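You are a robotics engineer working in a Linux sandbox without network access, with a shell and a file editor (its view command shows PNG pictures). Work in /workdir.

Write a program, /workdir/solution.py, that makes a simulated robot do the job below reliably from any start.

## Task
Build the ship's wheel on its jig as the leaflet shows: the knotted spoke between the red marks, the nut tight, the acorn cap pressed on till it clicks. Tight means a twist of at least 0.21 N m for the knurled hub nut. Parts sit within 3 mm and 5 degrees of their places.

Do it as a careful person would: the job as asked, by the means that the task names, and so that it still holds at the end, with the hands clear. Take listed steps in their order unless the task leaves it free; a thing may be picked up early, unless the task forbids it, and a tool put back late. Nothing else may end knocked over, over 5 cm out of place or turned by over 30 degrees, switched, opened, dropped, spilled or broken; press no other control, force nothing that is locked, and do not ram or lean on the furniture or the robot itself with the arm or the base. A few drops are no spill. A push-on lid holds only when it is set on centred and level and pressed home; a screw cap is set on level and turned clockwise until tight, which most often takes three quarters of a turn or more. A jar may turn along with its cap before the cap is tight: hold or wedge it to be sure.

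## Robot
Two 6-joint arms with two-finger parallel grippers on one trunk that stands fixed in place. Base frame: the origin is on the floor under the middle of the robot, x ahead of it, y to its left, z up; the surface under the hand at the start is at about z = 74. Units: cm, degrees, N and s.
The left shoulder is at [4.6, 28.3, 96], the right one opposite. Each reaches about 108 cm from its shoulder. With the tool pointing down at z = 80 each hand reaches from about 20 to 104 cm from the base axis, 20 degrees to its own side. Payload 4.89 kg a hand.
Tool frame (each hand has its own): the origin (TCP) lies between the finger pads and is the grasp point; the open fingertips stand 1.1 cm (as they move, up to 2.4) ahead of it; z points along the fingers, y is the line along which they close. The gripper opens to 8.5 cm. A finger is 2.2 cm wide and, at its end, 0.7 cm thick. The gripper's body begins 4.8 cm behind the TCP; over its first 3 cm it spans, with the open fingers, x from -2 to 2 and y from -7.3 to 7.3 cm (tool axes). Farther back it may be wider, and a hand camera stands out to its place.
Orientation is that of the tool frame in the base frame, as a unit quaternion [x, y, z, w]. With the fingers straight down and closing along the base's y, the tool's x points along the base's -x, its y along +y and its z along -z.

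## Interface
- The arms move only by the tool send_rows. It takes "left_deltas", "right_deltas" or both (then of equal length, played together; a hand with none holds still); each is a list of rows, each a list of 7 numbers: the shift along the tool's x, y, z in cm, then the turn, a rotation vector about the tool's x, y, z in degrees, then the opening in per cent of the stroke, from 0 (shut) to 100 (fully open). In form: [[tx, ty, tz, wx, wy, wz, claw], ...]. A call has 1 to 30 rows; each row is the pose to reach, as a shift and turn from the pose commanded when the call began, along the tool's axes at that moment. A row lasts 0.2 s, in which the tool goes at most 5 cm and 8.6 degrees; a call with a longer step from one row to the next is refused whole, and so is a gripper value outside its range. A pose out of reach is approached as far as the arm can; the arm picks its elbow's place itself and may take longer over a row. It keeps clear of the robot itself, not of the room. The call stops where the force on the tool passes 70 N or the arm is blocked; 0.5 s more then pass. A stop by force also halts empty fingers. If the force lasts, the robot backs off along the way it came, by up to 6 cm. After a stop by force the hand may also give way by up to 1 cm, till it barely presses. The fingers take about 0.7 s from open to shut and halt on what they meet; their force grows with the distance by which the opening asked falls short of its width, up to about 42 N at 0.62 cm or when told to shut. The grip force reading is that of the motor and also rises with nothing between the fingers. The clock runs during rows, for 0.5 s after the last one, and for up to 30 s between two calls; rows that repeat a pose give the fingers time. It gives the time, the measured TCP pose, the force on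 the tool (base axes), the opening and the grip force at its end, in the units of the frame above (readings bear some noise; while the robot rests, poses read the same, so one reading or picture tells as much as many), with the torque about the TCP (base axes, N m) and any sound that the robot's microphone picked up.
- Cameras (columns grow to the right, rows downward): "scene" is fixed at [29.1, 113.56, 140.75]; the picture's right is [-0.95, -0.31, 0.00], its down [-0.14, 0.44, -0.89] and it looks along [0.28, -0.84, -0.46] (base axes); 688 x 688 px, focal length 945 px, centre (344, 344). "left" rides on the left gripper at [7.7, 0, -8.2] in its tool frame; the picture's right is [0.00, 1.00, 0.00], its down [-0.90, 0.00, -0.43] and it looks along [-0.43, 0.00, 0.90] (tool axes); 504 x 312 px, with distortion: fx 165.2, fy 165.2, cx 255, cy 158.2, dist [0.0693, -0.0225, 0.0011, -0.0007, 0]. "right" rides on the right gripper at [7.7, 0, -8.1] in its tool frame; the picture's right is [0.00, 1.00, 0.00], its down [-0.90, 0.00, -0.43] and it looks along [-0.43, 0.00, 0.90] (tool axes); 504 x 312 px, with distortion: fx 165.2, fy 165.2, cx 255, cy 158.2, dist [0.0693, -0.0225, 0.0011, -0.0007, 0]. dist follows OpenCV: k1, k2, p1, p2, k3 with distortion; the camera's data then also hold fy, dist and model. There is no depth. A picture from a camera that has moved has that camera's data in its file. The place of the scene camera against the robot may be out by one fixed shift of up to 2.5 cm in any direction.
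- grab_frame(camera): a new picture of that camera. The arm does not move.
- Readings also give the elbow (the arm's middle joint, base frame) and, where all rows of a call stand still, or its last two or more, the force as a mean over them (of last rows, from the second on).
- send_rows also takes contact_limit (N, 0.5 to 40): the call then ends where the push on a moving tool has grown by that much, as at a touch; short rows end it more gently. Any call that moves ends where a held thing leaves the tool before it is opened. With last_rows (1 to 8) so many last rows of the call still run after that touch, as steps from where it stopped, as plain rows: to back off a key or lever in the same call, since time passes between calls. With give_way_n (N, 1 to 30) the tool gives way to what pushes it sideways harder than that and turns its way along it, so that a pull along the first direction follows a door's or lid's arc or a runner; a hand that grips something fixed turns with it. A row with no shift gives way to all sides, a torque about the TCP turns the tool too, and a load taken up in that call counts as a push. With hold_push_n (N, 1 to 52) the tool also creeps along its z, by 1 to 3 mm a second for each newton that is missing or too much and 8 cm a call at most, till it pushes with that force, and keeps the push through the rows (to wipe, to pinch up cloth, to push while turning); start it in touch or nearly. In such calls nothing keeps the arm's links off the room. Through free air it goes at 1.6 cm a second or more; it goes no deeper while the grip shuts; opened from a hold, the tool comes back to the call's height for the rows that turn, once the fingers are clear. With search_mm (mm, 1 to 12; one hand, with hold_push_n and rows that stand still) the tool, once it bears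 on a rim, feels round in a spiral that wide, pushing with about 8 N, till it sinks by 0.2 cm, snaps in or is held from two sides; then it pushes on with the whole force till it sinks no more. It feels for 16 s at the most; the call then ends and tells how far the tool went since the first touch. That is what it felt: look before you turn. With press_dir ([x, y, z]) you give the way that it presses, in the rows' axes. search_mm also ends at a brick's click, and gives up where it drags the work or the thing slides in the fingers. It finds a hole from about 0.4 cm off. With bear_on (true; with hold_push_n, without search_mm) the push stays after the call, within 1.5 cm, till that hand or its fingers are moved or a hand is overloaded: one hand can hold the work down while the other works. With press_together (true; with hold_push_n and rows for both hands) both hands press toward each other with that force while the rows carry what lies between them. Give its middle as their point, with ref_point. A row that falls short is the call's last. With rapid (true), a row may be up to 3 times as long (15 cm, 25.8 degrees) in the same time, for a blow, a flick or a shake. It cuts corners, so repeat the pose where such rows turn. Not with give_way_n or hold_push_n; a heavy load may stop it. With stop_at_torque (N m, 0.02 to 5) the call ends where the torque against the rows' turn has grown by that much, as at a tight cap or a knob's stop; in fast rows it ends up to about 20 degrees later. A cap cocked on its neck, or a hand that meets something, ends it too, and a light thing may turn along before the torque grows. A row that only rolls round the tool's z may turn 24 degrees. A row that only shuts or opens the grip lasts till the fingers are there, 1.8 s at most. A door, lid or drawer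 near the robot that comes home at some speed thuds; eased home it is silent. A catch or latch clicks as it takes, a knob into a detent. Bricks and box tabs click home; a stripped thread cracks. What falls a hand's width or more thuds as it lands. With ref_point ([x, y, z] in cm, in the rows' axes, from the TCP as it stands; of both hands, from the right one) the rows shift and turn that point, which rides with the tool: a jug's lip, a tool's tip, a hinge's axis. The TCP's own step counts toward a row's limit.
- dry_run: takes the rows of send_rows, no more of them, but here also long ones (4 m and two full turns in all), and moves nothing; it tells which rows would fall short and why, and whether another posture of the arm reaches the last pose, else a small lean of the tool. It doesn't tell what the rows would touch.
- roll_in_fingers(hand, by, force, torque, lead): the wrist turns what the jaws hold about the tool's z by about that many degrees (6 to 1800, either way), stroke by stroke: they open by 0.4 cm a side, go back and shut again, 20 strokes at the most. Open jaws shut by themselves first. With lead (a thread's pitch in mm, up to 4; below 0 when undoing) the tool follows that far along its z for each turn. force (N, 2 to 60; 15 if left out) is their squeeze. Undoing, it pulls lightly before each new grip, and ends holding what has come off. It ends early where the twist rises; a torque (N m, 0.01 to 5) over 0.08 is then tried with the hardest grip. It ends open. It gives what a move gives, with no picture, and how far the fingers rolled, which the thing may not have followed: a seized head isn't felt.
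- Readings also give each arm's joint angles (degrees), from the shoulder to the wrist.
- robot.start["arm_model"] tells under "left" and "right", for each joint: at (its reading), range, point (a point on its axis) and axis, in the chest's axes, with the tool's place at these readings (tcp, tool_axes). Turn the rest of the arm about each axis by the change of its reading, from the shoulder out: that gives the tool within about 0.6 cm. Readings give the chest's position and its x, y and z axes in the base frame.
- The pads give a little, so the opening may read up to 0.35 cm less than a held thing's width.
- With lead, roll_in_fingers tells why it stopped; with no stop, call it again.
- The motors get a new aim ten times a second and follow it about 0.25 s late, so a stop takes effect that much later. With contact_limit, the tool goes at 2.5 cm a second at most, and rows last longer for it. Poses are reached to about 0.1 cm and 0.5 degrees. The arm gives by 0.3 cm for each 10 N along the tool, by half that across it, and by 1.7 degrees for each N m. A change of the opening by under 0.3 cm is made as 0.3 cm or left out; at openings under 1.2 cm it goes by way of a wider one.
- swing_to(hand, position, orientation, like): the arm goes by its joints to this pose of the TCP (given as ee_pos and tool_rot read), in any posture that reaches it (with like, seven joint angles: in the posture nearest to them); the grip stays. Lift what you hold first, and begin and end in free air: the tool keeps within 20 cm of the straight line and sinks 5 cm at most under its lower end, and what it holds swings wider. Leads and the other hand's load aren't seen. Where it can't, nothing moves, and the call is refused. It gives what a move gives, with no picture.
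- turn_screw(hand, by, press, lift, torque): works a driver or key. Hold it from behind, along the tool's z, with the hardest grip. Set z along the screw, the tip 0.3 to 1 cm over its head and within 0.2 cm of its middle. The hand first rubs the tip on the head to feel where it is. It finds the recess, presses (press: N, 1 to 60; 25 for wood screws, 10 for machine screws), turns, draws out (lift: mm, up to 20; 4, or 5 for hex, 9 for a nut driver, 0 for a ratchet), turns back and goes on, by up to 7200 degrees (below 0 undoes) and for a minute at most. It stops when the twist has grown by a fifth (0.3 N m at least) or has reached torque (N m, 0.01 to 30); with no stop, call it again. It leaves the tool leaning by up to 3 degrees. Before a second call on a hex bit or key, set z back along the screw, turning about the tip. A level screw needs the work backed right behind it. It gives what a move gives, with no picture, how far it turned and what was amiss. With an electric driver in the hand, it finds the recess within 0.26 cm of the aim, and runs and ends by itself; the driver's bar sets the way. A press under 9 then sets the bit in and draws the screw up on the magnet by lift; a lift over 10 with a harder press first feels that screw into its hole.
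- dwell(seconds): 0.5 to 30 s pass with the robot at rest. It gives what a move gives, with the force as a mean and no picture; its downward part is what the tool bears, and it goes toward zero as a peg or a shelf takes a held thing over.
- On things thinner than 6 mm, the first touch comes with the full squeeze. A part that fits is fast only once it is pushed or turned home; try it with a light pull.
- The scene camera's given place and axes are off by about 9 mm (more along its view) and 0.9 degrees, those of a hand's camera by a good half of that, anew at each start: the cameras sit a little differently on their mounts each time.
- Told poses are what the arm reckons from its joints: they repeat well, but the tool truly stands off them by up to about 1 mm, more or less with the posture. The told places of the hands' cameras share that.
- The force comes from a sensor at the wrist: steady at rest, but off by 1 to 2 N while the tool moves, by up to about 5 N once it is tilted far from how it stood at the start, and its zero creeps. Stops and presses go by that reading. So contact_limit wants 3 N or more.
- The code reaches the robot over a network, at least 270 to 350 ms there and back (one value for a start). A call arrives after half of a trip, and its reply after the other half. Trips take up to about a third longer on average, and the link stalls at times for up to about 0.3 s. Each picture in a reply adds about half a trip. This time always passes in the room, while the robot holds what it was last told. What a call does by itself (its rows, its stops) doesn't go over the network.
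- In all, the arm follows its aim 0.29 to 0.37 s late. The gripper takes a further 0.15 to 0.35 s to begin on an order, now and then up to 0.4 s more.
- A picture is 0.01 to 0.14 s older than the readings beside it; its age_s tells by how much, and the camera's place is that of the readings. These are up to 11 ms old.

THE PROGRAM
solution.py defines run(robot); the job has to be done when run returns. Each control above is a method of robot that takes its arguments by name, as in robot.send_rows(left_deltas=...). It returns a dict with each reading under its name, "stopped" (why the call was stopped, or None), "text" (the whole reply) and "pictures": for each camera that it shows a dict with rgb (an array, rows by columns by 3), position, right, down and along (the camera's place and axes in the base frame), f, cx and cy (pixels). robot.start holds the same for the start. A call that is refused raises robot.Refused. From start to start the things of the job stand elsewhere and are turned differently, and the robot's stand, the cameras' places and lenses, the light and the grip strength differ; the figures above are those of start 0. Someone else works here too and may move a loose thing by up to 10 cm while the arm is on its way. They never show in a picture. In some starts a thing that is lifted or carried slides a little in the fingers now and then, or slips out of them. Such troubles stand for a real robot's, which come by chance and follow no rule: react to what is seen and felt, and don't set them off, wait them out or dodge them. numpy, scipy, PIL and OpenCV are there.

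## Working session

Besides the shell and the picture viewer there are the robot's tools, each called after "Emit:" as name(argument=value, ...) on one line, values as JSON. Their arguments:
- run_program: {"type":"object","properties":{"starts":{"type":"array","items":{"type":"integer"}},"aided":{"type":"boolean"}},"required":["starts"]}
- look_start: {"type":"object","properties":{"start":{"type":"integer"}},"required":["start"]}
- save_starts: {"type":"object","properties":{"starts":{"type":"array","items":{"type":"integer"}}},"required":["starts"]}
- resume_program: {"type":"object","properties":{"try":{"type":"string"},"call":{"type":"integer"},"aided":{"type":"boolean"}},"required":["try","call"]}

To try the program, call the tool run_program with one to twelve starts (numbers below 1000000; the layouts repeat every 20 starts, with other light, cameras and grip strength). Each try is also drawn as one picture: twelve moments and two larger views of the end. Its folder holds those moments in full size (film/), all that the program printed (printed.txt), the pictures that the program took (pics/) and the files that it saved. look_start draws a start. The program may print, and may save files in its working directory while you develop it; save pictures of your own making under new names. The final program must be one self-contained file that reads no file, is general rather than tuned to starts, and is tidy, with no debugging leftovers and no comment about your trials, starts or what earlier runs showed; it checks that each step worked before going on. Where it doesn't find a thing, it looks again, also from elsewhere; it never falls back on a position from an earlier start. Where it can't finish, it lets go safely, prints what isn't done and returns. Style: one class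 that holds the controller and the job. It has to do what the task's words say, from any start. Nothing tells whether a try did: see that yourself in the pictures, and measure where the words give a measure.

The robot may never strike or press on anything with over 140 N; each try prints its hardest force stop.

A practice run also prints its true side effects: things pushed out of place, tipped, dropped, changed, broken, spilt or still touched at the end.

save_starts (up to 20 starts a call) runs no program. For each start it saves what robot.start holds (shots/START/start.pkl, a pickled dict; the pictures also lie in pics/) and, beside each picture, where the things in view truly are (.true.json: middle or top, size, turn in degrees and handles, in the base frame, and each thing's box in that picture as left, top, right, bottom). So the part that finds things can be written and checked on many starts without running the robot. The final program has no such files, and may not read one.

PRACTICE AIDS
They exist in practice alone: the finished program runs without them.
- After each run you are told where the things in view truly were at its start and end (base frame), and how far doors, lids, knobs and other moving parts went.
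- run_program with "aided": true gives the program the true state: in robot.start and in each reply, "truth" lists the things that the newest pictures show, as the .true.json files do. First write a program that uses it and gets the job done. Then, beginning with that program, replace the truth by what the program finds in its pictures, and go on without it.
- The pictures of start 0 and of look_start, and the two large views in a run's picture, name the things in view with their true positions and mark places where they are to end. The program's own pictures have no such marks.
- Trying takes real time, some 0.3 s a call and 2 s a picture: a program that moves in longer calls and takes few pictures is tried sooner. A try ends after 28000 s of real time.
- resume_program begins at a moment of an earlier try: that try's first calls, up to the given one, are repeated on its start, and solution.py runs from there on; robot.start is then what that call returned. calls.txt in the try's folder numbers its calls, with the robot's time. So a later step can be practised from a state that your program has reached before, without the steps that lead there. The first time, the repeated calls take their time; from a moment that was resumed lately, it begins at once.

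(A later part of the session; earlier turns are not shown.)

```bash
cd /workdir; ls; ls dev; wc -l dev/p*.py; cat dev/p1_shapes.py
```

```text
data
dev
pics
runs
shots
solution.py
start0
tmp
__pycache__
ba.py
base.py
build.py
devwrap.py
dv.py
e1.py
e10.py
e2.py
e3.py
e4.py
e5.py
e6.py
e7.py
e8.py
e9.py
ed.py
efull.py
events.py
geo.py
harvest.py
m1.py
m2.py
m3.py
m4.py
m5.py
old.py
old_p4_v1.txt
p1_shapes.py
p2_vision.py
p3_room.py
p4_job.py
reach.py
summ.sh
t1.py
t10.py
t11.py
t12.py
t13.py
t14.py
t15.py
t16.py
t17.py
t18.py
t19.py
t2.py
t20.py
t21.py
t3.py
t4.py
t5.py
t6.py
t7.py
t8.py
t9.py
xlib.py
  261 dev/p1_shapes.py
  418 dev/p2_vision.py
  100 dev/p3_room.py
  542 dev/p4_job.py
 1321 total
"""Builds the ship's wheel on its jig, in the order of the leaflet.

Each part is found by fitting its known edges to the hand cameras' pictures, is measured again in
the fingers right over its place, is lowered by feel, and is looked at once more after release.
Lengths are in cm, angles in degrees, poses are 4 x 4 matrices in the base frame.
"""
from itertools import product
from types import SimpleNamespace

import cv2
import numpy as np
from numpy.linalg import inv, norm
from scipy.optimize import least_squares, linear_sum_assignment
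from scipy.spatial import Delaunay, cKDTree
from scipy.spatial.transform import Rotation

HANDS = ("left", "right")
TABLE = 74.0            # rough height of the work top
TRAY = 1.2              # the tray's mat above the work top
JIG_HEIGHT = 1.4        # the jig's face above the mat
JIG_RADIUS = 13.5
SEAT = 0.8              # undersides of spokes and rim pieces above the jig's face
PLATE_SEAT = 2.6        # underside of the hub plate above the jig's face
STUD_TOP = 6.55
THREAD = 0.75           # the nut meets the thread this far above the plate
PITCH_MM = 1.25
NUT_TORQUE = 0.28       # N m; the job asks for 0.21 at least
STROKE = 8.5            # the gripper's full opening
FINGER_TIP = 2.4        # nearly shut fingertips ahead of the TCP


# ---------------------------------------------------------------- poses

def frame(position=(0, 0, 0), yaw=0.0, pitch=0.0, roll=0.0):
    angles = np.radians([yaw, pitch, roll])
    (cy, cp, cr), (sy, sp, sr) = np.cos(angles), np.sin(angles)
    return np.array([[cy * cp, cy * sp * sr - sy * cr, cy * sp * cr + sy * sr, position[0]],
                     [sy * cp, sy * sp * sr + cy * cr, sy * sp * cr - cy * sr, position[1]],
                     [-sp, cp * sr, cp * cr, position[2]], [0, 0, 0, 1]])


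def from_twist(twist):
    """The pose given by a shift and a rotation vector."""
    pose = np.eye(4)
    pose[:3, :3] = Rotation.from_rotvec(twist[3:6], degrees=True).as_matrix()
    pose[:3, 3] = twist[:3]
    return pose


def to_twist(pose):
    return np.r_[pose[:3, 3], Rotation.from_matrix(pose[:3, :3]).as_rotvec(degrees=True)]


def carry(pose, points):
    return np.asarray(points, float) @ pose[:3, :3].T + pose[:3, 3]


def raised(pose, height):
    return frame((0, 0, height)) @ pose


def heading(pose):
    """The turn about the vertical, taken from the y axis, which stays level when a tool tilts."""
    return np.degrees(np.arctan2(-pose[0, 1], pose[1, 1]))


def lean(pose):
    return np.degrees(np.arccos(np.clip(pose[2, 2], -1, 1)))


def wrap(angle):
    return (angle + 180.0) % 360.0 - 180.0


def polar(radius, angle, height=0.0):
    return np.array([radius * np.cos(np.radians(angle)), radius * np.sin(np.radians(angle)), height])


DOWN = frame(pitch=180)


# ---------------------------------------------------------------- shapes of the parts
# edges: rows of a point and a tangent.  turned: outlines of round bodies, which depend on the eye.
# solids: convex bodies, each as ten bounding planes, that hide what lies behind them.

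def line(a, b, count):
    a, b = np.array(a, float), np.array(b, float)
    along = (np.arange(count)[:, None] + 1.0) / (count + 1.0)
    return np.hstack([a + (b - a) * along, np.tile((b - a) / norm(b - a), (count, 1))])


def outline(corners, spacing):
    pairs = zip(corners, corners[1:] + corners[:1])
    return np.vstack([line(a, b, max(1, round(norm(np.subtract(a, b)) / spacing))) for a, b in pairs])


def arc(radius, height, count, start=0.0, end=360.0, centre=0.0):
    angles = start + (end - start) * (np.arange(count) + 0.5) / count
    return np.array([np.r_[polar(radius, a, height) + (centre, 0, 0), polar(1, a + 90)] for a in angles])


def prism_edges(profile, half_width, spacing):
    """Edges of a profile in the xz plane that is drawn out along y."""
    sides = [outline([(x, y, z) for x, z in profile], spacing) for y in (-half_width, half_width)]
    count = max(1, round(2 * half_width / spacing))
    return np.vstack(sides + [line((x, -half_width, z), (x, half_width, z), count) for x, z in profile])


def block(low, high):
    planes = np.c_[np.vstack([np.eye(3), -np.eye(3)]), np.r_[high, np.negative(low)] - 0.03]
    return np.vstack([planes, planes[:4]])


def post(radius, bottom, top, centre=0.0):
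    sides = [np.r_[polar(1, a), 0.92 * radius + centre * polar(1, a)[0]] for a in range(0, 360, 45)]
    return np.array(sides + [[0, 0, 1, top - 0.03], [0, 0, -1, -bottom - 0.03]])


def turned(origin, axis, stations, radii):
    radii = np.broadcast_to(radii, len(stations)).astype(float)
    return np.array(origin, float), np.array(axis, float), np.c_[stations, radii, np.gradient(radii, stations)]


def shape(edges, solids, round_bodies=()):
    return SimpleNamespace(edges=np.vstack(edges), solids=np.array(solids), turned=list(round_bodies))


def moved_solids(solids, pose):
    normals = solids[..., :3] @ pose[:3, :3].T
    return np.concatenate([normals, (solids[..., 3] + normals @ pose[:3, 3])[..., None]], -1)


def moved(body, pose):
    turn = pose[:3, :3]
    return shape([np.hstack([carry(pose, body.edges[:, :3]), body.edges[:, 3:] @ turn.T])],
                 moved_solids(body.solids, pose),
                 [(carry(pose, origin), turn @ axis, profile) for origin, axis, profile in body.turned])


def joined(bodies):
    return shape([b.edges for b in bodies], np.vstack([b.solids for b in bodies]),
                 [t for b in bodies for t in b.turned])


def jig_shape():
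    """Origin on the hub's axis at the jig's face, x toward the red marks."""
    fork = [(-1.78, 0), (1.78, 0), (1.78, 1.35), (1.06, 1.35), (1.06, 0.78), (-1.06, 0.78), (-1.06, 1.35), (-1.78, 1.35)]
    cradle = moved(shape([prism_edges(fork, 0.49, 0.7)],
                         [block((-1.78, -0.49, 0), (1.78, 0.49, 0.78)), block((1.06, -0.49, 0), (1.78, 0.49, 1.35)),
                          block((-1.78, -0.49, 0), (-1.06, 0.49, 1.35))]), frame((12.57, 0, 0), 90))
    pin = shape([np.zeros((0, 6))], [post(0.28, 0, 2.2, 3.4)], [turned((3.4, 0, 0), (0, 0, 1), [1.1, 1.4, 1.7], 0.28)])
    marks = [outline([(5.2, -1.55, 0), (7.77, 0, 0), (5.2, 1.55, 0)], 0.4)]
    marks += [outline([(11.88, 1.91 * s, 0), (12.89, 1.91 * s, 0), (12.89, 4.0 * s, 0), (11.88, 4.0 * s, 0)], 0.4)
              for s in (-1, 1)]
    disc = shape([arc(JIG_RADIUS, 0, 160), arc(4.37, 0.72, 48), arc(4.39, 0, 48), arc(2.05, 2.41, 24)] + marks,
                 [post(JIG_RADIUS, -JIG_HEIGHT, 0), post(4.37, 0, 0.72), post(2.05, 0, 2.41), post(0.43, 0, STUD_TOP)],
                 [turned((0, 0, 0), (0, 0, 1), np.linspace(3.0, 6.2, 9), 0.39)])
    return joined([disc] + [moved(b, frame(yaw=a)) for a in range(0, 360, 45) for b in (cradle, pin)])


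def spoke_shape(knotted):
    """As it lies on the wheel: origin on the hub's axis, level with the underside, x toward the handle."""
    notched = [(8.39, 0.05), (13.24, 0.05), (13.24, 1.8), (11.83, 1.8), (11.83, 0.91), (9.3, 0.91), (9.3, 1.8), (8.39, 1.8)]
    root = [(2.3, 0.05), (4.57, 0.05), (4.57, 1.8), (2.3, 1.8)]
    bodies = [turned((0, 0, 0.92), (1, 0, 0), [6.0, 6.4, 6.8, 7.2, 7.6], [0.70, 0.775, 0.775, 0.695, 0.615])]
    if not knotted:
        bodies.append(turned((0, 0, 0.92), (1, 0, 0), [13.7, 14.2, 14.8, 15.4, 16.0, 16.5, 17.0],
                             [0.54, 0.57, 0.66, 0.77, 0.83, 0.81, 0.675]))
    return shape([prism_edges(notched, 0.99, 0.45), prism_edges(root, 0.775, 0.45), arc(0.325, 1.8, 16, centre=3.4)],
                 [block((2.3, -0.775, 0), (4.57, 0.775, 1.8)), block((8.39, -0.99, 0), (13.24, 0.99, 0.91)),
                  block((8.39, -0.99, 0), (9.3, 0.99, 1.8)), block((11.83, -0.99, 0), (13.24, 0.99, 1.8)),
                  block((4.5, -0.45, 0.45), (8.4, 0.45, 1.4)), block((13.2, -0.45, 0.45), (17.2, 0.45, 1.4))], bodies)


def rim_shape():
    """As it lies on the wheel: origin on the hub's axis, level with the underside, x through its middle."""
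    inner, outer, lap, top, joint, shoulder = 9.39, 11.75, 0.95, 2.16, 0.09, 1.09

    def end(radius, setback):
        return 22.5 - np.degrees(np.arcsin(setback / radius))

    edges = [arc(r, top, 12, -21, 21) for r in (10.34, 10.85)]
    for r in (inner, outer):
        far, near = end(r, joint), end(r, shoulder)
        edges += [arc(r, top, 18, -far, far), arc(r, 0.05, 10, -near, near)]
        for s in (-1, 1):
            edges += [arc(r, lap, 2, s * near, s * far), line(polar(r, s * far, lap), polar(r, s * far, top), 3),
                      line(polar(r, s * near, 0), polar(r, s * near, lap), 2)]
    for s, (setback, z) in product((-1, 1), ((joint, top), (joint, lap), (shoulder, 0.05))):
        edges.append(line(polar(inner, s * end(inner, setback), z), polar(outer, s * end(outer, setback), z), 6))
    solids = []
    for bottom, setback in ((lap, joint), (0, shoulder)):
        for a in (-16.9, -5.6, 5.6, 16.9):
            slab = moved_solids(block((inner + 0.02, -1.3, bottom), (outer - 0.08, 1.3, top)), frame(yaw=a))
            slab[6:8] = [np.r_[polar(1, s * 112.5), -setback - 0.03] for s in (-1, 1)]
            solids.append(slab)
    return shape(edges, solids)


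def plate_shape():
    return shape([arc(4.19, 0.31, 56), arc(4.19, 0.08, 32), arc(1.45, 1.42, 24), arc(1.45, 0.34, 16), arc(0.515, 1.42, 16)],
                 [post(4.19, 0, 0.31), post(1.45, 0, 1.42)], [turned((0, 0, 0), (0, 0, 1), [0.6, 0.9, 1.2], 1.45)])


def nut_shape():
    return shape([arc(1.65, 1.2, 40), arc(1.65, 0.05, 32), arc(0.41, 1.2, 20)], [post(1.65, 0, 1.2)],
                 [turned((0, 0, 0), (0, 0, 1), [0.3, 0.6, 0.9], 1.68)])


def cap_shape():
    """The dome is a ball: a turned body without an axis of its own."""
    return shape([arc(0.88, 0.05, 24)], [post(0.88, 0, 1.3)],
                 [turned((0, 0, 0), (0, 0, 1), [0.3, 0.55, 0.8, 1.05], 0.88), turned((0, 0, 1.27), (0, 0, 0), [0, 1], 0.88)])


def gripper_solids(width):
    """What the fingers and their links hide, in the tool frame."""
    half, tip = width / 2, FINGER_TIP + 0.15 - 1.3 * (width / STROKE) ** 3
    finger = [((-1.2, half - 0.08, -3), (1.2, half + 0.85, tip)), ((-1.3, half + 0.3, -4), (1.3, half + 1.6, tip - 2.0)),
              ((-1.5, min(half, 0.5 * half + 0.6), -12), (1.5, 8, tip - 4.3))]
    return np.array([block(low, high) for low, high in finger] + [block((-1.9, -4, -12), (1.9, 4, -4.9))]
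                    + [block((a, -e, c), (d, -b, f)) for (a, b, c), (d, e, f) in finger])


def surface_points(body):
    rings = [origin + station * axis + radius * out for origin, axis, profile in body.turned
             for station, radius, _ in profile for out in np.vstack([np.eye(3), -np.eye(3)]) if out @ axis == 0]
    return np.vstack([body.edges[:, :3]] + rings)


def part_kind(body, size, middle, grip_at, grip_width, grip_turns, hover, grip_floor=0.0, least_match=0.5):
    """size: length, width, height.  hover: the height over its seat at which it is still clear of the jig."""
    return SimpleNamespace(shape=body, points=surface_points(body), length=size[0], height=size[2],
                           middle=np.array([middle, 0, size[2] / 2]), grip_at=grip_at, grip_width=grip_width,
                           grip_turns=grip_turns, grip_floor=grip_floor, hover=hover, least_match=least_match,
                           is_round=len(grip_turns) > 2)


JIG = jig_shape()
JIG_POINTS = np.vstack([surface_points(JIG), arc(0.4, STUD_TOP, 6)[:, :3]])
ANY_TURN = tuple(range(0, 360, 30))
KINDS = {
    "king spoke": part_kind(spoke_shape(True), (15.4, 2.0, 1.8), 9.9, 9.5, 2.0, (0, 180), 2.5, least_match=0.42),
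    "spoke": part_kind(spoke_shape(False), (15.2, 2.0, 1.8), 9.9, 9.5, 2.0, (0, 180), 2.5),
    "rim piece": part_kind(rim_shape(), (9.0, 2.4, 2.2), 10.25, 10.55, 2.5, (90, 270), 3.0),
    "hub plate": part_kind(plate_shape(), (8.4, 8.4, 1.42), 0, 0, 2.9, ANY_TURN, 4.9, 0.3),
    "nut": part_kind(nut_shape(), (3.4, 3.4, 1.2), 0, 0, 3.3, ANY_TURN, 3.5, least_match=0.42),
    "cap": part_kind(cap_shape(), (1.8, 1.8, 2.15), 0, 0, 1.8, ANY_TURN, 2.0, 0.2),
}
KINDS["king spoke"].points = KINDS["spoke"].points

# The leaflet's steps: a part's name and its seats in the jig's frame.
STEPS = [
    ("king spoke", [frame((0, 0, SEAT))]),
    ("spoke", [frame((0, 0, SEAT), yaw) for yaw in range(45, 360, 45)]),
    ("rim piece", [frame((0, 0, SEAT), yaw + 22.5) for yaw in range(0, 360, 90)]),
    ("rim piece", [frame((0, 0, SEAT), yaw + 67.5) for yaw in range(0, 360, 90)]),
    ("hub plate", [frame((0, 0, PLATE_SEAT))]),
    ("nut", [frame((0, 0, PLATE_SEAT + 1.3))]),
    ("cap", [frame((0, 0, STUD_TOP - 1.2))]),
]
```

```bash
cd /workdir; cat dev/p2_vision.py
```

```text
# ---------------------------------------------------------------- fitting shapes to pictures

def told_pose(picture):
    u, _, vt = np.linalg.svd(np.column_stack([picture["right"], picture["down"], picture["along"]]))
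    pose = np.eye(4)
    pose[:3, :3] = u @ vt
    pose[:3, 3] = picture["position"]
    return pose


def edge_channels(rgb):
    """Brightness and two colour differences, on a scale that brings out what lies in shadow."""
    red, green, blue = np.moveaxis(183 * ((rgb + 6) / 116) ** 0.6, 2, 0)
    return np.dstack([(red + green + blue) / 3, 1.6 * (red - green), green - blue]).astype(np.float32)


def make_view(picture, correction, mount, width):
    """A hand camera's picture with its corrected pose and the channels that edges are sought in."""
    told = told_pose(picture)
    rgb = np.array(picture["rgb"], np.float32)
    rgb *= 110.0 / max(np.percentile(rgb[:200].mean(2), 70), 20.0)
    tool = told @ inv(mount)
    return SimpleNamespace(told=told, pose=told @ correction, tool=tool, rgb=rgb, channels=edge_channels(rgb),
                           dist=np.array(picture.get("dist", np.zeros(5)), float),
                           focal=np.array([picture["f"], picture.get("fy", picture["f"])]),
                           centre=np.array([picture["cx"], picture["cy"]]) - 0.5,
                           fingers=moved_solids(gripper_solids(width), tool))


def project(view, points):
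    """Pixels of points; what is behind the camera or far off its axis lands outside the picture."""
    local = (points - view.pose[:3, 3]) @ view.pose[:3, :3]
    depth = np.maximum(local[..., 2], 1e-3)
    x, y = local[..., 0] / depth, local[..., 1] / depth
    k1, k2, p1, p2, k3 = view.dist
    r2 = np.minimum(x * x + y * y, 2.8)
    radial = 1 + r2 * (k1 + r2 * (k2 + r2 * k3))
    pixels = np.stack([x * radial + 2 * p1 * x * y + p2 * (r2 + 2 * x * x),
                       y * radial + 2 * p2 * x * y + p1 * (r2 + 2 * y * y)], -1) * view.focal + view.centre
    return np.where((r2 < 2.8)[..., None], pixels, -50.0)


def inside(view, pixels, margin=4):
    return np.all((pixels > margin) & (pixels < np.array(view.rgb.shape[1::-1]) - 1 - margin), -1)


def sample(image, pixels, mode=cv2.INTER_LINEAR):
    pixels = np.asarray(pixels, np.float32)
    return cv2.remap(image, pixels[..., 0], pixels[..., 1], mode, borderMode=cv2.BORDER_REPLICATE)


def hidden(points, eye, solids):
    covered = np.zeros(len(points), bool)
    for first in range(0, len(solids), 16):
        planes = solids[first:first + 16]
        normals = planes[..., :3].reshape(-1, 3).T
        room = planes[..., 3].ravel() - points @ normals
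        rate = (eye - points) @ normals
        rate[np.abs(rate) < 1e-9] = 1e-9
        at, rate = (room / rate).reshape(len(points), len(planes), 10), rate.reshape(len(points), len(planes), 10)
        covered |= (np.where(rate < 0, at, 0).max(2) < np.where(rate > 0, at, 1).min(2)).any(1)
    return covered


def contour(origin, axis, profile, eye):
    """Where the lines of sight graze a turned body."""
    station, radius, slope = profile.T
    ball = not axis.any()
    height = (eye - origin) @ axis
    toward = eye - origin - height * axis
    distance = norm(toward) + 1e-9
    toward = toward / distance
    side = np.cross((0, 0, 1) if ball else axis, toward) + 1e-9
    side /= norm(side)
    if ball:
        up, sine = np.cross(toward, side), radius[0] / distance
        a = np.linspace(0.1, np.pi - 0.1, 16)[:, None]
        ring = sine * toward + np.sqrt(1 - sine * sine) * (np.cos(a) * side + np.sin(a) * up)
        return np.hstack([origin + radius[0] * ring, np.cos(a) * up - np.sin(a) * side])
    cosine = (radius + slope * (height - station)) / distance
    rows = []
    for sign in (-1, 1):
        out = cosine[:, None] * toward + sign * np.sqrt(np.maximum(1 - cosine ** 2, 0))[:, None] * side
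        rows.append(np.hstack([origin + station[:, None] * axis + radius[:, None] * out,
                               axis + slope[:, None] * out])[np.abs(cosine) < 1])
    return np.vstack(rows)


def visible_edges(view, body, pose, blockers=()):
    """The edge samples of a body, in its own frame, that this view can show."""
    to_body = inv(pose)
    eye = carry(to_body, view.pose[:3, 3])
    edges = np.vstack([body.edges] + [contour(*t, eye) for t in body.turned])
    edges = edges[inside(view, project(view, carry(pose, edges[:, :3])))]
    for solids in [body.solids] + [moved_solids(s, to_body) for s in (view.fingers, *blockers)]:
        edges = edges[~hidden(edges[:, :3], eye, solids)]
    return edges


def pixel_normals(view, points, tangents):
    pixels = project(view, points)
    along = project(view, points + 0.01 * tangents) - pixels
    along /= norm(along, axis=-1, keepdims=True) + 1e-12
    return pixels, np.stack([-along[..., 1], along[..., 0]], -1)


def nearest_edges(view, pixels, normals, reach):
    """For each pixel, the offset along its normal of the likeliest edge, and how clear that edge is."""
    count = 2 * int(np.ceil(2.2 * reach + 1.5))
    steps = 0.5 * np.arange(-count, count + 1)
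    across = pixels[:, None] + steps[:, None] * normals[:, None]
    along = (normals[:, ::-1] * (1, -1))[:, None]
    values = sum(sample(view.channels, across + k * along, cv2.INTER_CUBIC) for k in (-1, 0, 1)) / 3
    slope = norm(values[:, 3:] + values[:, 2:-1] - values[:, 1:-2] - values[:, :-3], axis=2) / 2
    steps = (steps[3:] + steps[:-3]) / 2
    peak = (slope[:, 1:-1] >= slope[:, 2:]) & (slope[:, 1:-1] > slope[:, :-2])
    merit = np.sqrt(slope[:, 1:-1]) * peak * np.exp(-0.5 * (steps[1:-1] / reach) ** 2)
    row, best = np.arange(len(pixels)), merit.argmax(1) + 1
    before, top, after = slope[row, best - 1], slope[row, best], slope[row, best + 1]
    between = np.clip(0.5 * (before - after) / np.minimum(before - 2 * top + after, -1e-6), -0.5, 0.5)
    return steps[best] + 0.5 * between, np.clip((top - 5) / 15, 0, 1) * (merit.max(1) > 0)


def fit(view, body, pose, pivot, slack, blockers=(), reaches=(3, 2, 1.4, 1, 0.8), start=np.zeros(6)):
    """Moves a body till its edges lie on the picture's.

    It shifts along and turns about the axes of pivot, each as freely as slack says. The result's
    match is the share of its visible edges that the picture bears out, edges along and across weighing alike.
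    """
    local, twist = inv(pivot) @ pose, np.array(start, float)
    stiffness = np.diag(1.0 / np.square(slack))
    for reach in reaches:
        now = pivot @ from_twist(twist) @ local
        edges = visible_edges(view, body, now, blockers)
        if len(edges) < 12:
            return SimpleNamespace(pose=now, match=0.0, count=len(edges))
        points = carry(now, edges[:, :3])
        pixels, normals = pixel_normals(view, points, edges[:, 3:] @ now[:3, :3].T)
        offset, clear = nearest_edges(view, pixels, normals, reach)
        pull = np.column_stack([((project(view, points + 1e-3 * axis) - pixels) * normals).sum(1) / 1e-3
                                for axis in pivot[:3, :3].T])
        lever = carry(inv(pivot), points) - twist[:3]
        jacobian = np.hstack([pull, np.radians(np.cross(lever, pull))])
        step = np.zeros(6)
        for _ in range(6):
            weight = 2.0 * clear / (1 + ((jacobian @ step - offset) / (0.4 * reach)) ** 2)
            step = np.linalg.solve(jacobian.T @ (jacobian * weight[:, None]) + stiffness,
                                   jacobian.T @ (weight * offset) - stiffness @ twist)
        twist += step
    share = ((normals @ inv(normals.T @ normals + 0.5 * np.eye(2))) * normals).sum(1) / 2
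    match = share @ (np.minimum(2 * clear, 1) * np.exp(-((jacobian @ step - offset) / 0.85) ** 2))
    return SimpleNamespace(pose=pivot @ from_twist(twist) @ local, match=float(match), count=len(edges))


def search(view, body, pose, pivot, slack, spans, blockers=(), tries=4):
    """As fit, from the most promising of a grid of twists; spans holds the values of each component."""
    twists = np.array(list(product(*spans)), float)
    edges = visible_edges(view, body, pose, blockers)
    if len(edges) < 12:
        return fit(view, body, pose, pivot, slack, blockers)
    edges = edges[::1 + len(edges) // 120]
    local = inv(pivot) @ pose
    turns = pivot[:3, :3] @ Rotation.from_rotvec(twists[:, 3:], degrees=True).as_matrix()
    points = carry(local, edges[:, :3]) @ turns.transpose(0, 2, 1) + carry(pivot, twists[:, :3])[:, None]
    pixels, normals = pixel_normals(view, points, edges[:, 3:] @ local[:3, :3].T @ turns.transpose(0, 2, 1))
    smooth = cv2.GaussianBlur(view.channels, (0, 0), 1.0)
    slope = norm(sample(smooth, pixels + 1.3 * normals) - sample(smooth, pixels - 1.3 * normals), axis=2)
    merit = (np.minimum(slope, 30) * inside(view, pixels)).mean(1)
    step = np.array([abs(span[1] - span[0]) if len(span) > 1 else 1.0 for span in spans])
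    results = [fit(view, body, pose, pivot, slack, blockers)]
    for _ in range(tries):
        best = twists[merit.argmax()]
        results.append(fit(view, body, pose, pivot, slack, blockers, (2, 1.4, 1, 0.8), best))
        merit[np.all(np.abs(twists - best) < 1.5 * step, 1)] = 0
    return max(results, key=lambda result: result.match * min(result.count, len(edges)))


def span(half, step):
    return np.arange(-half, half + step / 2, step)


# ---------------------------------------------------------------- finding things in a view from above

CELL = 0.2


def plan_view(view, centre, half_size, height):
    """The picture as seen from straight above, if all of it lay at this height. Rows run along x."""
    x, y = np.meshgrid(centre[0] + span(half_size[0], CELL), centre[1] + span(half_size[1], CELL), indexing="ij")
    points = np.dstack([x, y, np.full_like(x, height)])
    pixels = project(view, points)
    coarse = points[::3, ::3]
    covered = hidden(coarse.reshape(-1, 3), view.pose[:3, 3], view.fingers).reshape(coarse.shape[:2])
    covered = np.kron(cv2.dilate(covered.astype(np.uint8), np.ones((3, 3))), np.ones((3, 3)))[:x.shape[0], :x.shape[1]]
    colour = np.log(sample(cv2.GaussianBlur(view.rgb, (0, 0), 0.6), pixels) + 8)
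    return SimpleNamespace(points=points, seen=inside(view, pixels, 2) & (covered == 0), light=colour.mean(2),
                           red=colour[..., 0] - colour[..., 1], yellow=colour[..., 1] - colour[..., 2])


def ring(inner, outer):
    axis = span(CELL * np.ceil(outer / CELL), CELL)
    radius = np.hypot(*np.meshgrid(axis, axis))
    return ((radius >= inner) & (radius <= outer)).astype(np.float32)


def mean_under(plan, values, kernel, least=0.6):
    """The mean of the seen values under a kernel, at each cell; nan where too little is seen."""
    kernel = kernel / kernel.sum()
    share, total = (cv2.filter2D(image.astype(np.float32), -1, kernel, borderType=cv2.BORDER_CONSTANT)
                    for image in (plan.seen, values * plan.seen))
    return np.where(share > least, total / np.maximum(share, 1e-3), np.nan)


def peaks(score, least, spacing, most):
    score, found = np.nan_to_num(score, nan=-9.0).astype(np.float32), []
    while len(found) < most and score.max() > least:
        cell = np.unravel_index(score.argmax(), score.shape)
        found.append(cell)
        cv2.circle(score, (int(cell[1]), int(cell[0])), int(spacing / CELL), -9.0, -1)
    return found


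def find_jig(view, body, near, half_size):
    """The jig's pose: a warm disc on a grey mat, turned so that its red marks match. None if it isn't there."""
    plan = plan_view(view, near, (half_size, half_size), near[2])
    warm = np.minimum(plan.yellow + plan.red, np.percentile((plan.yellow + plan.red)[plan.seen], 15) + 0.4)
    score = mean_under(plan, warm, ring(11.5, 13.2), 0.45) - mean_under(plan, warm, ring(13.8, 15.5), 0.45)
    marks = np.array([(5.8, -0.6, 0), (5.8, 0.6, 0), (6.6, 0, 0), (12.4, 3, 0), (12.4, -3, 0)])
    for cell in peaks(score, 0.12, 5, 3):
        centre = plan.points[cell]
        poses = [frame(centre, yaw) for yaw in range(0, 360, 2)]
        spots = np.array([carry(pose, marks) for pose in poses])
        redness = sample(plan.red * plan.seen, ((spots - plan.points[0, 0])[..., 1::-1]) / CELL).mean(1)
        pose = poses[redness.argmax()]
        found = fit(view, body, pose, pose, (1, 1, 1, 1, 1, 3), reaches=(5, 4, 3, 2, 1.4, 1, 0.8))
        if found.match > 0.4 and redness.max() > np.median(redness) + 0.15:
            return found.pose
    return None


def footprint(name):
    """Corners of a wooden part's outline from above, about its middle."""
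    if name == "rim piece":
        corners = [polar(r, a)[:2] for r, angles in ((9.4, span(22, 5.5)), (11.75, -span(22, 5.5))) for a in angles]
    else:
        half = [(2.3, 0.8), (4.6, 0.8), (5, 0.6), (6.6, 0.8), (8.3, 0.6), (8.4, 1), (13.2, 1), (13.3, 0.55), (16.2, 0.85), (17.5, 0.4)]
        corners = half + [(x, -y) for x, y in half[::-1]]
    return np.array(corners) - KINDS[name].middle[:2]


def wood_guesses(plan, wood, name):
    """Places and turns at which the outline of a wooden part fits the wood-coloured cells."""
    size = 2 * int((KINDS[name].length / 2 + 1.5) / CELL) + 1
    scores, yaws = [], range(0, 360 if name == "rim piece" else 180, 6)
    for yaw in yaws:
        corners = footprint(name) @ frame(yaw=yaw)[:2, :2].T / CELL + size // 2
        core = cv2.fillPoly(np.zeros((size, size), np.float32), [np.int32(16 * corners[:, ::-1])], 1.0, shift=4)
        around = cv2.dilate(core, np.uint8(ring(0, 1.0))) - cv2.dilate(core, np.uint8(ring(0, 0.3)))
        scores.append(mean_under(plan, wood, core, 0.75) - 0.8 * mean_under(plan, wood, around))
    scores = np.nan_to_num(scores, nan=-9.0)
    score, guesses = scores.max(0).astype(np.float32), []
    while len(guesses) < 14 and score.max() > 0.42:
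        cell = np.unravel_index(score.argmax(), score.shape)
        yaw = yaws[scores[:, cell[0], cell[1]].argmax()]
        guesses.append((plan.points[cell], yaw))
        corners = np.int32(footprint(name) @ frame(yaw=yaw)[:2, :2].T / CELL + cell)[:, ::-1]
        cv2.polylines(cv2.fillPoly(score, [corners], -9.0), [corners], True, -9.0, int(2 / CELL))
    return guesses


def mat_colours(plan, jig):
    """Each cell's colour against that of the mat round the jig."""
    radius = norm(plan.points[..., :2] - jig[:2, 3], axis=2)
    close = plan.seen & (radius > JIG_RADIUS + 0.7) & (radius < 2 * JIG_RADIUS)
    if close.sum() < 200:
        close = plan.seen
    warm = plan.red + plan.yellow
    mat = close & (warm < np.percentile(warm[close], 25))
    return (plan.red - np.median(plan.red[mat]), plan.yellow - np.median(plan.yellow[mat]),
            plan.light - np.percentile(plan.light[mat], 70))


def part_guesses(plan, jig, names):
    """Rough places and turns of things that look like these parts."""
    red, yellow, light = mat_colours(plan, jig)
    off_jig = norm(plan.points[..., :2] - jig[:2, 3], axis=2) > JIG_RADIUS
    glare = np.clip((light - 0.3) / 0.15, 0, 1) * off_jig
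    wood = np.maximum(np.clip((red - 0.3 * yellow - 0.12) / 0.2, 0, 1), glare)
    brass = np.maximum(np.clip((yellow - 0.7 * red - 0.15) / 0.2, 0, 1), glare)
    guesses = []
    for name in {"spoke" if "spoke" in name else name for name in names}:
        if name == "nut":
            bright = mean_under(plan, light, ring(0.6, 1.3)) - mean_under(plan, light, ring(0, 0.25))
            cells = peaks(bright - 3 * mean_under(plan, np.maximum(red, yellow), ring(0.6, 1.3)), 0.25, 1.5, 3)
        elif KINDS[name].is_round:
            radius = KINDS[name].length / 2
            cells = peaks(mean_under(plan, brass, ring(0, radius))
                          - mean_under(plan, np.maximum(brass, wood), ring(radius + 0.5, radius + 1.3)), 0.4, radius + 1, 3)
        else:
            guesses += [(name, *guess) for guess in wood_guesses(plan, wood, name)]
            continue
        guesses += [(name, plan.points[cell], 0) for cell in cells]
    return guesses


def has_knot(view, pose):
    """Whether a spoke's handle is wound with pale cord; None if the view doesn't show the handle."""
    side = polar(1, np.degrees(np.arctan2(pose[0, 0], -pose[1, 0])))
    handle, neck = (np.array([carry(pose, (x, 0, 0.92)) + y * side for x in np.linspace(*ends, 9) for y in span(0.45, 0.15)])
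                    for ends in ((14.6, 16.2), (5.8, 8.0)))
    if not inside(view, project(view, handle)).all() or hidden(handle, view.pose[:3, 3], view.fingers).any():
        return None
    cord, wood = (np.log(sample(view.rgb, project(view, spots)[None])[0] + 8) for spots in (handle, neck))
    pale = (cord[:, 0] - cord[:, 1] < 0.55 * np.percentile(wood[:, 0] - wood[:, 1], 70)) & (cord[:, 1] > np.median(wood[:, 1]) + 0.4)
    return bool(pale.mean() > 0.4)


def lying_pose(name, middle, yaw, floor):
    return frame((middle[0], middle[1], floor), yaw) @ frame((-KINDS[name].middle[0], 0, 0))


def fit_lying(view, name, pose, spread=0.6, blockers=()):
    """Fits a part that rests on something level near this pose."""
    kind = KINDS[name]
    pivot = frame(carry(pose, kind.middle), heading(pose))
    turns = [0] if kind.is_round else span(10 * spread, 2)
    spans = (span(spread, 0.15), span(spread, 0.15), [0], [0], [0], turns)
    return search(view, kind.shape, pose, pivot, (1, 1, 0.04, 0.3, 0.3, 1e-3 if kind.is_round else 10), spans, blockers, 2)


def fit_held(view, name, pose):
    """Fits a part in the fingers. A slide or a swing is believed only where it fits clearly better than none."""
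    kind, curved = KINDS[name], name == "rim piece"
    pivot = frame(carry(pose, (0 if curved else kind.grip_at, 0, kind.height / 2)), heading(view.tool))
    results = []
    for slid, swung in product((False, True), repeat=2):
        along, give = span(1.5 if slid else 0.3, 0.15), 0.8 if slid else 0.15
        spans = [along, [0], span(1.05, 0.15) - 0.6 if slid else [0], [0], span(12, 2) if swung else [0], [0]]
        slack = [give, 0.1, 0.8 if slid else 0.06, 1, 6 if swung else 0.7, 0.7]
        if curved:      # it slides along its own arc
            spans[0], spans[5] = [0], np.degrees(along / kind.grip_at)
            slack[0], slack[5] = 0.1, np.degrees(give / kind.grip_at)
        found = search(view, kind.shape, pose, pivot, slack, spans, tries=2 + 2 * slid)
        results.append((found.match - (0.1 if kind.is_round else 0.035) * (slid + swung), found))
    return max(results, key=lambda result: result[0])[1]


def new_part(name, found):
    return SimpleNamespace(name=name, pose=found.pose, match=found.match, count=found.count)


def without(things, *unwanted):
    return [thing for thing in things if not any(thing is other for other in unwanted)]


def points_of(part):
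    return carry(part.pose, KINDS[part.name].points)


def middle_of(part):
    return carry(part.pose, KINDS[part.name].middle)


def solids_of(parts):
    return [moved_solids(KINDS[part.name].shape.solids, part.pose) for part in parts]


def overlap(a, b):
    """Whether two parts would take up the same room."""
    small, large = sorted((a, b), key=lambda part: KINDS[part.name].length)
    if large.name == "hub plate":
        return norm(middle_of(a) - middle_of(b)) < 4
    return np.mean(cKDTree(points_of(large)).query(points_of(small))[0] < 0.7) > 0.25


def recognise(view, jig, names, blockers):
    """The parts of these kinds that a view shows lying on the mat."""
    floor = jig[2, 3] - JIG_HEIGHT
    plan = plan_view(view, (jig[0, 3], view.pose[1, 3]), (22, 28), floor + 1.3)
    fits = []
    for name, middle, yaw in part_guesses(plan, jig, names):
        if norm(middle[:2] - jig[:2, 3]) < JIG_RADIUS:
            continue
        turns = (0,) if KINDS[name].is_round else (0, 180)
        name = "king spoke" if name == "spoke" else name
        found = max((fit_lying(view, name, lying_pose(name, middle, yaw + turn, floor), blockers=blockers)
                     for turn in turns), key=lambda found: found.match * found.count)
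        if name == "king spoke":
            name = {True: name, False: "spoke"}.get(has_knot(view, found.pose))
        if name and found.match > 0.35:
            found = fit_lying(view, name, found.pose, 0.9 if found.match < 0.75 else 0.15, blockers)
            if found.match > KINDS[name].least_match:
                fits.append(new_part(name, found))
    parts = []
    for part in sorted(fits, key=lambda part: -part.match * part.count):
        if not any(overlap(part, other) for other in parts):
            parts.append(part)
    return parts


def hand_eye(sightings):
    """The camera's true pose against its told one, and the jig's pose, from views that each show the jig."""
    spots = np.array([polar(12.5, a) for a in range(0, 360, 30)] + [polar(3, a, 2) for a in range(0, 360, 90)])

    def errors(twists):
        correction, jig = from_twist(twists[:6]), sightings[0][1] @ from_twist(twists[6:])
        rows = [0.3 * twists[:6], 10 * np.degrees(jig[:2, 2])]
        for view, seen in sightings:
            pixels = project(view, carry(seen, spots))
            shown = inside(view, pixels)
            expected = project(view, carry(view.pose @ inv(view.told @ correction) @ jig, spots))
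            rows.append((expected - pixels)[shown].ravel())
        return np.concatenate(rows)

    twists = least_squares(errors, np.zeros(12), loss="soft_l1").x
    return from_twist(twists[:6]), sightings[0][1] @ from_twist(twists[6:]), np.median(np.abs(errors(twists)[8:]))
```

```bash
cd /workdir; cat dev/p3_room.py
```

```text
# ---------------------------------------------------------------- reach, room and grips

def arm_links(start, hand):
    """The lengths that limit an arm's reach, from its joint model."""
    model = start["arm_model"][hand]
    joints, across = np.array(model["point"]), np.array(model["axis"][1])
    along = np.array(model["tool_axes"][2])
    wrist = joints[6] + along * ((joints[5] - joints[6]) @ along)

    def length(a, b):
        return norm(np.cross(b - a, across))

    return SimpleNamespace(base=np.r_[joints[0, :2], joints[1, 2]] + start["chest position"],
                           offset=(wrist - joints[0]) @ across, forearm_end=length(joints[4], wrist),
                           span=length(joints[1], joints[3]) + length(joints[3], joints[4]),
                           hand=(model["tcp"] - wrist) @ along)


def posture(arm, pose):
    """How much stretch the arm has to spare at a tool pose, its wrist's roll, and the bearing of its plane."""
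    wrist = pose[:3, 3] - arm.hand * pose[:3, 2] - arm.base
    bearing = np.degrees(np.arctan2(wrist[1], wrist[0]) - np.arcsin(arm.offset / max(np.hypot(*wrist[:2]), 20)))
    across = polar(1, bearing + 90)
    ahead = np.cross(pose[:3, 2], across)
    ahead /= norm(ahead)
    spare = arm.span - norm(wrist - arm.forearm_end * ahead - arm.offset * across)
    return spare, np.degrees(np.arctan2(pose[:3, 1] @ ahead, -pose[:3, 0] @ ahead)), bearing


def can_reach(arm, *poses, spare=1.1):
    return all(left > spare and abs(roll) < 170 - 2 * spare for left, roll, _ in (posture(arm, pose) for pose in poses))


def pulled_in(arm, pose):
    """The pose, drawn toward the shoulder as far as it is out of reach."""
    spare, _, bearing = posture(arm, pose)
    return frame(polar(1.05 * min(spare - 1.0, 0), bearing)) @ pose


def way_between(arm, start, goal, step):
    """Poses one row apart. The tool turns about the vertical whichever way its wrist allows."""
    (_, first_roll, first_bearing), (_, last_roll, last_bearing) = posture(arm, start), posture(arm, goal)
    by_wrist = first_roll - last_roll + last_bearing - first_bearing
    swing = by_wrist + wrap(heading(goal) - heading(start) - by_wrist)
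    rest = np.r_[0, 0, 0, to_twist(inv(frame(yaw=swing) @ start) @ goal)[3:]]
    shift = goal[:3, 3] - start[:3, 3]
    count = int(np.ceil(max(norm(shift) / step, (abs(swing) + norm(rest)) / 7.6, 1)))
    poses = []
    for share in np.arange(1, count + 1) / count:
        pose = frame(yaw=share * swing) @ start @ from_twist(share * rest)
        pose[:3, 3] = start[:3, 3] + share * shift
        poses.append(pose)
    return poses


def hand_points(opening):
    """The lowest corners of the fingers, their links and the camera, in the tool frame."""
    half = opening / 2
    tiers = [(1.1, half + 0.7, FINGER_TIP), (1.1, half, FINGER_TIP), (1.1, half + 0.7, 0.6), (2, half + 3, -1.2), (2, 7.3, -4.8)]
    return np.array([(sx * x, sy * y, z) for x, y, z in tiers for sx in (-1, 0, 1) for sy in (-1, 1)]
                    + [(x, y, -5.5) for x in (5, 7.5, 10) for y in (-2, 0, 2)])


def hand_room(tool, opening, points):
    """How far the nearest of these points is from the hand, the space between its fingers included."""
    x, y, z = carry(inv(tool), points).T
    boxes = [(1.1, opening / 2 + 0.7, FINGER_TIP), (2, opening / 2 + 3, -1.2), (3.8, 7.3, -4.8)]
    gaps = [np.maximum(np.maximum(np.abs(x) - a, np.abs(y) - b), z - c).min() for a, b, c in boxes]
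    return min(*gaps, np.sqrt((x - 7.7) ** 2 + y ** 2 + (z + 8.2) ** 2).min() - 3)


def height_map(points, margin):
    """A function that gives the top of what stands within a margin of each place."""
    origin = points[:, :2].min(0) - 2 * margin
    cells = ((points[:, :2] - origin) / 0.4).astype(int)
    tops = np.full(cells.max(0) + int(5 * margin) + 2, points[:, 2].min(), np.float32)
    np.maximum.at(tops, tuple(cells.T), points[:, 2])
    tops = cv2.dilate(tops, np.uint8(ring(0, margin / 2)))

    def top(places):
        return tops[tuple(np.clip(((places[:, :2] - origin) / 0.4).astype(int), 0, np.array(tops.shape) - 1).T)]

    return top


def grip(name, turn, tilt, roll=0):
    """How a part is taken: the tool in the part's frame before and after the pads square it up, and their gap.

    With a tilt the fingers point away from the camera's side; a roll leans the line along which they close.
    """
    kind = KINDS[name]
    (cos_tilt, cos_roll), (sin_tilt, sin_roll) = np.cos(np.radians([tilt, roll])), np.abs(np.sin(np.radians([tilt, roll])))
    opening = kind.grip_width * cos_roll + kind.height * sin_roll + 1.0
    height = (kind.grip_floor + kind.height) / 2
    depth = (height - kind.grip_floor - 0.15 - 1.1 * sin_tilt - (opening / 2 + 0.7) * sin_roll) / (cos_tilt * cos_roll)
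    centre, back = frame((kind.grip_at, 0, height), turn, -tilt), DOWN @ frame((0, 0, depth - FINGER_TIP))
    return SimpleNamespace(before=centre @ frame(roll=roll) @ back, after=centre @ back, opening=opening,
                           turn=turn, tilt=tilt, roll=roll)
```

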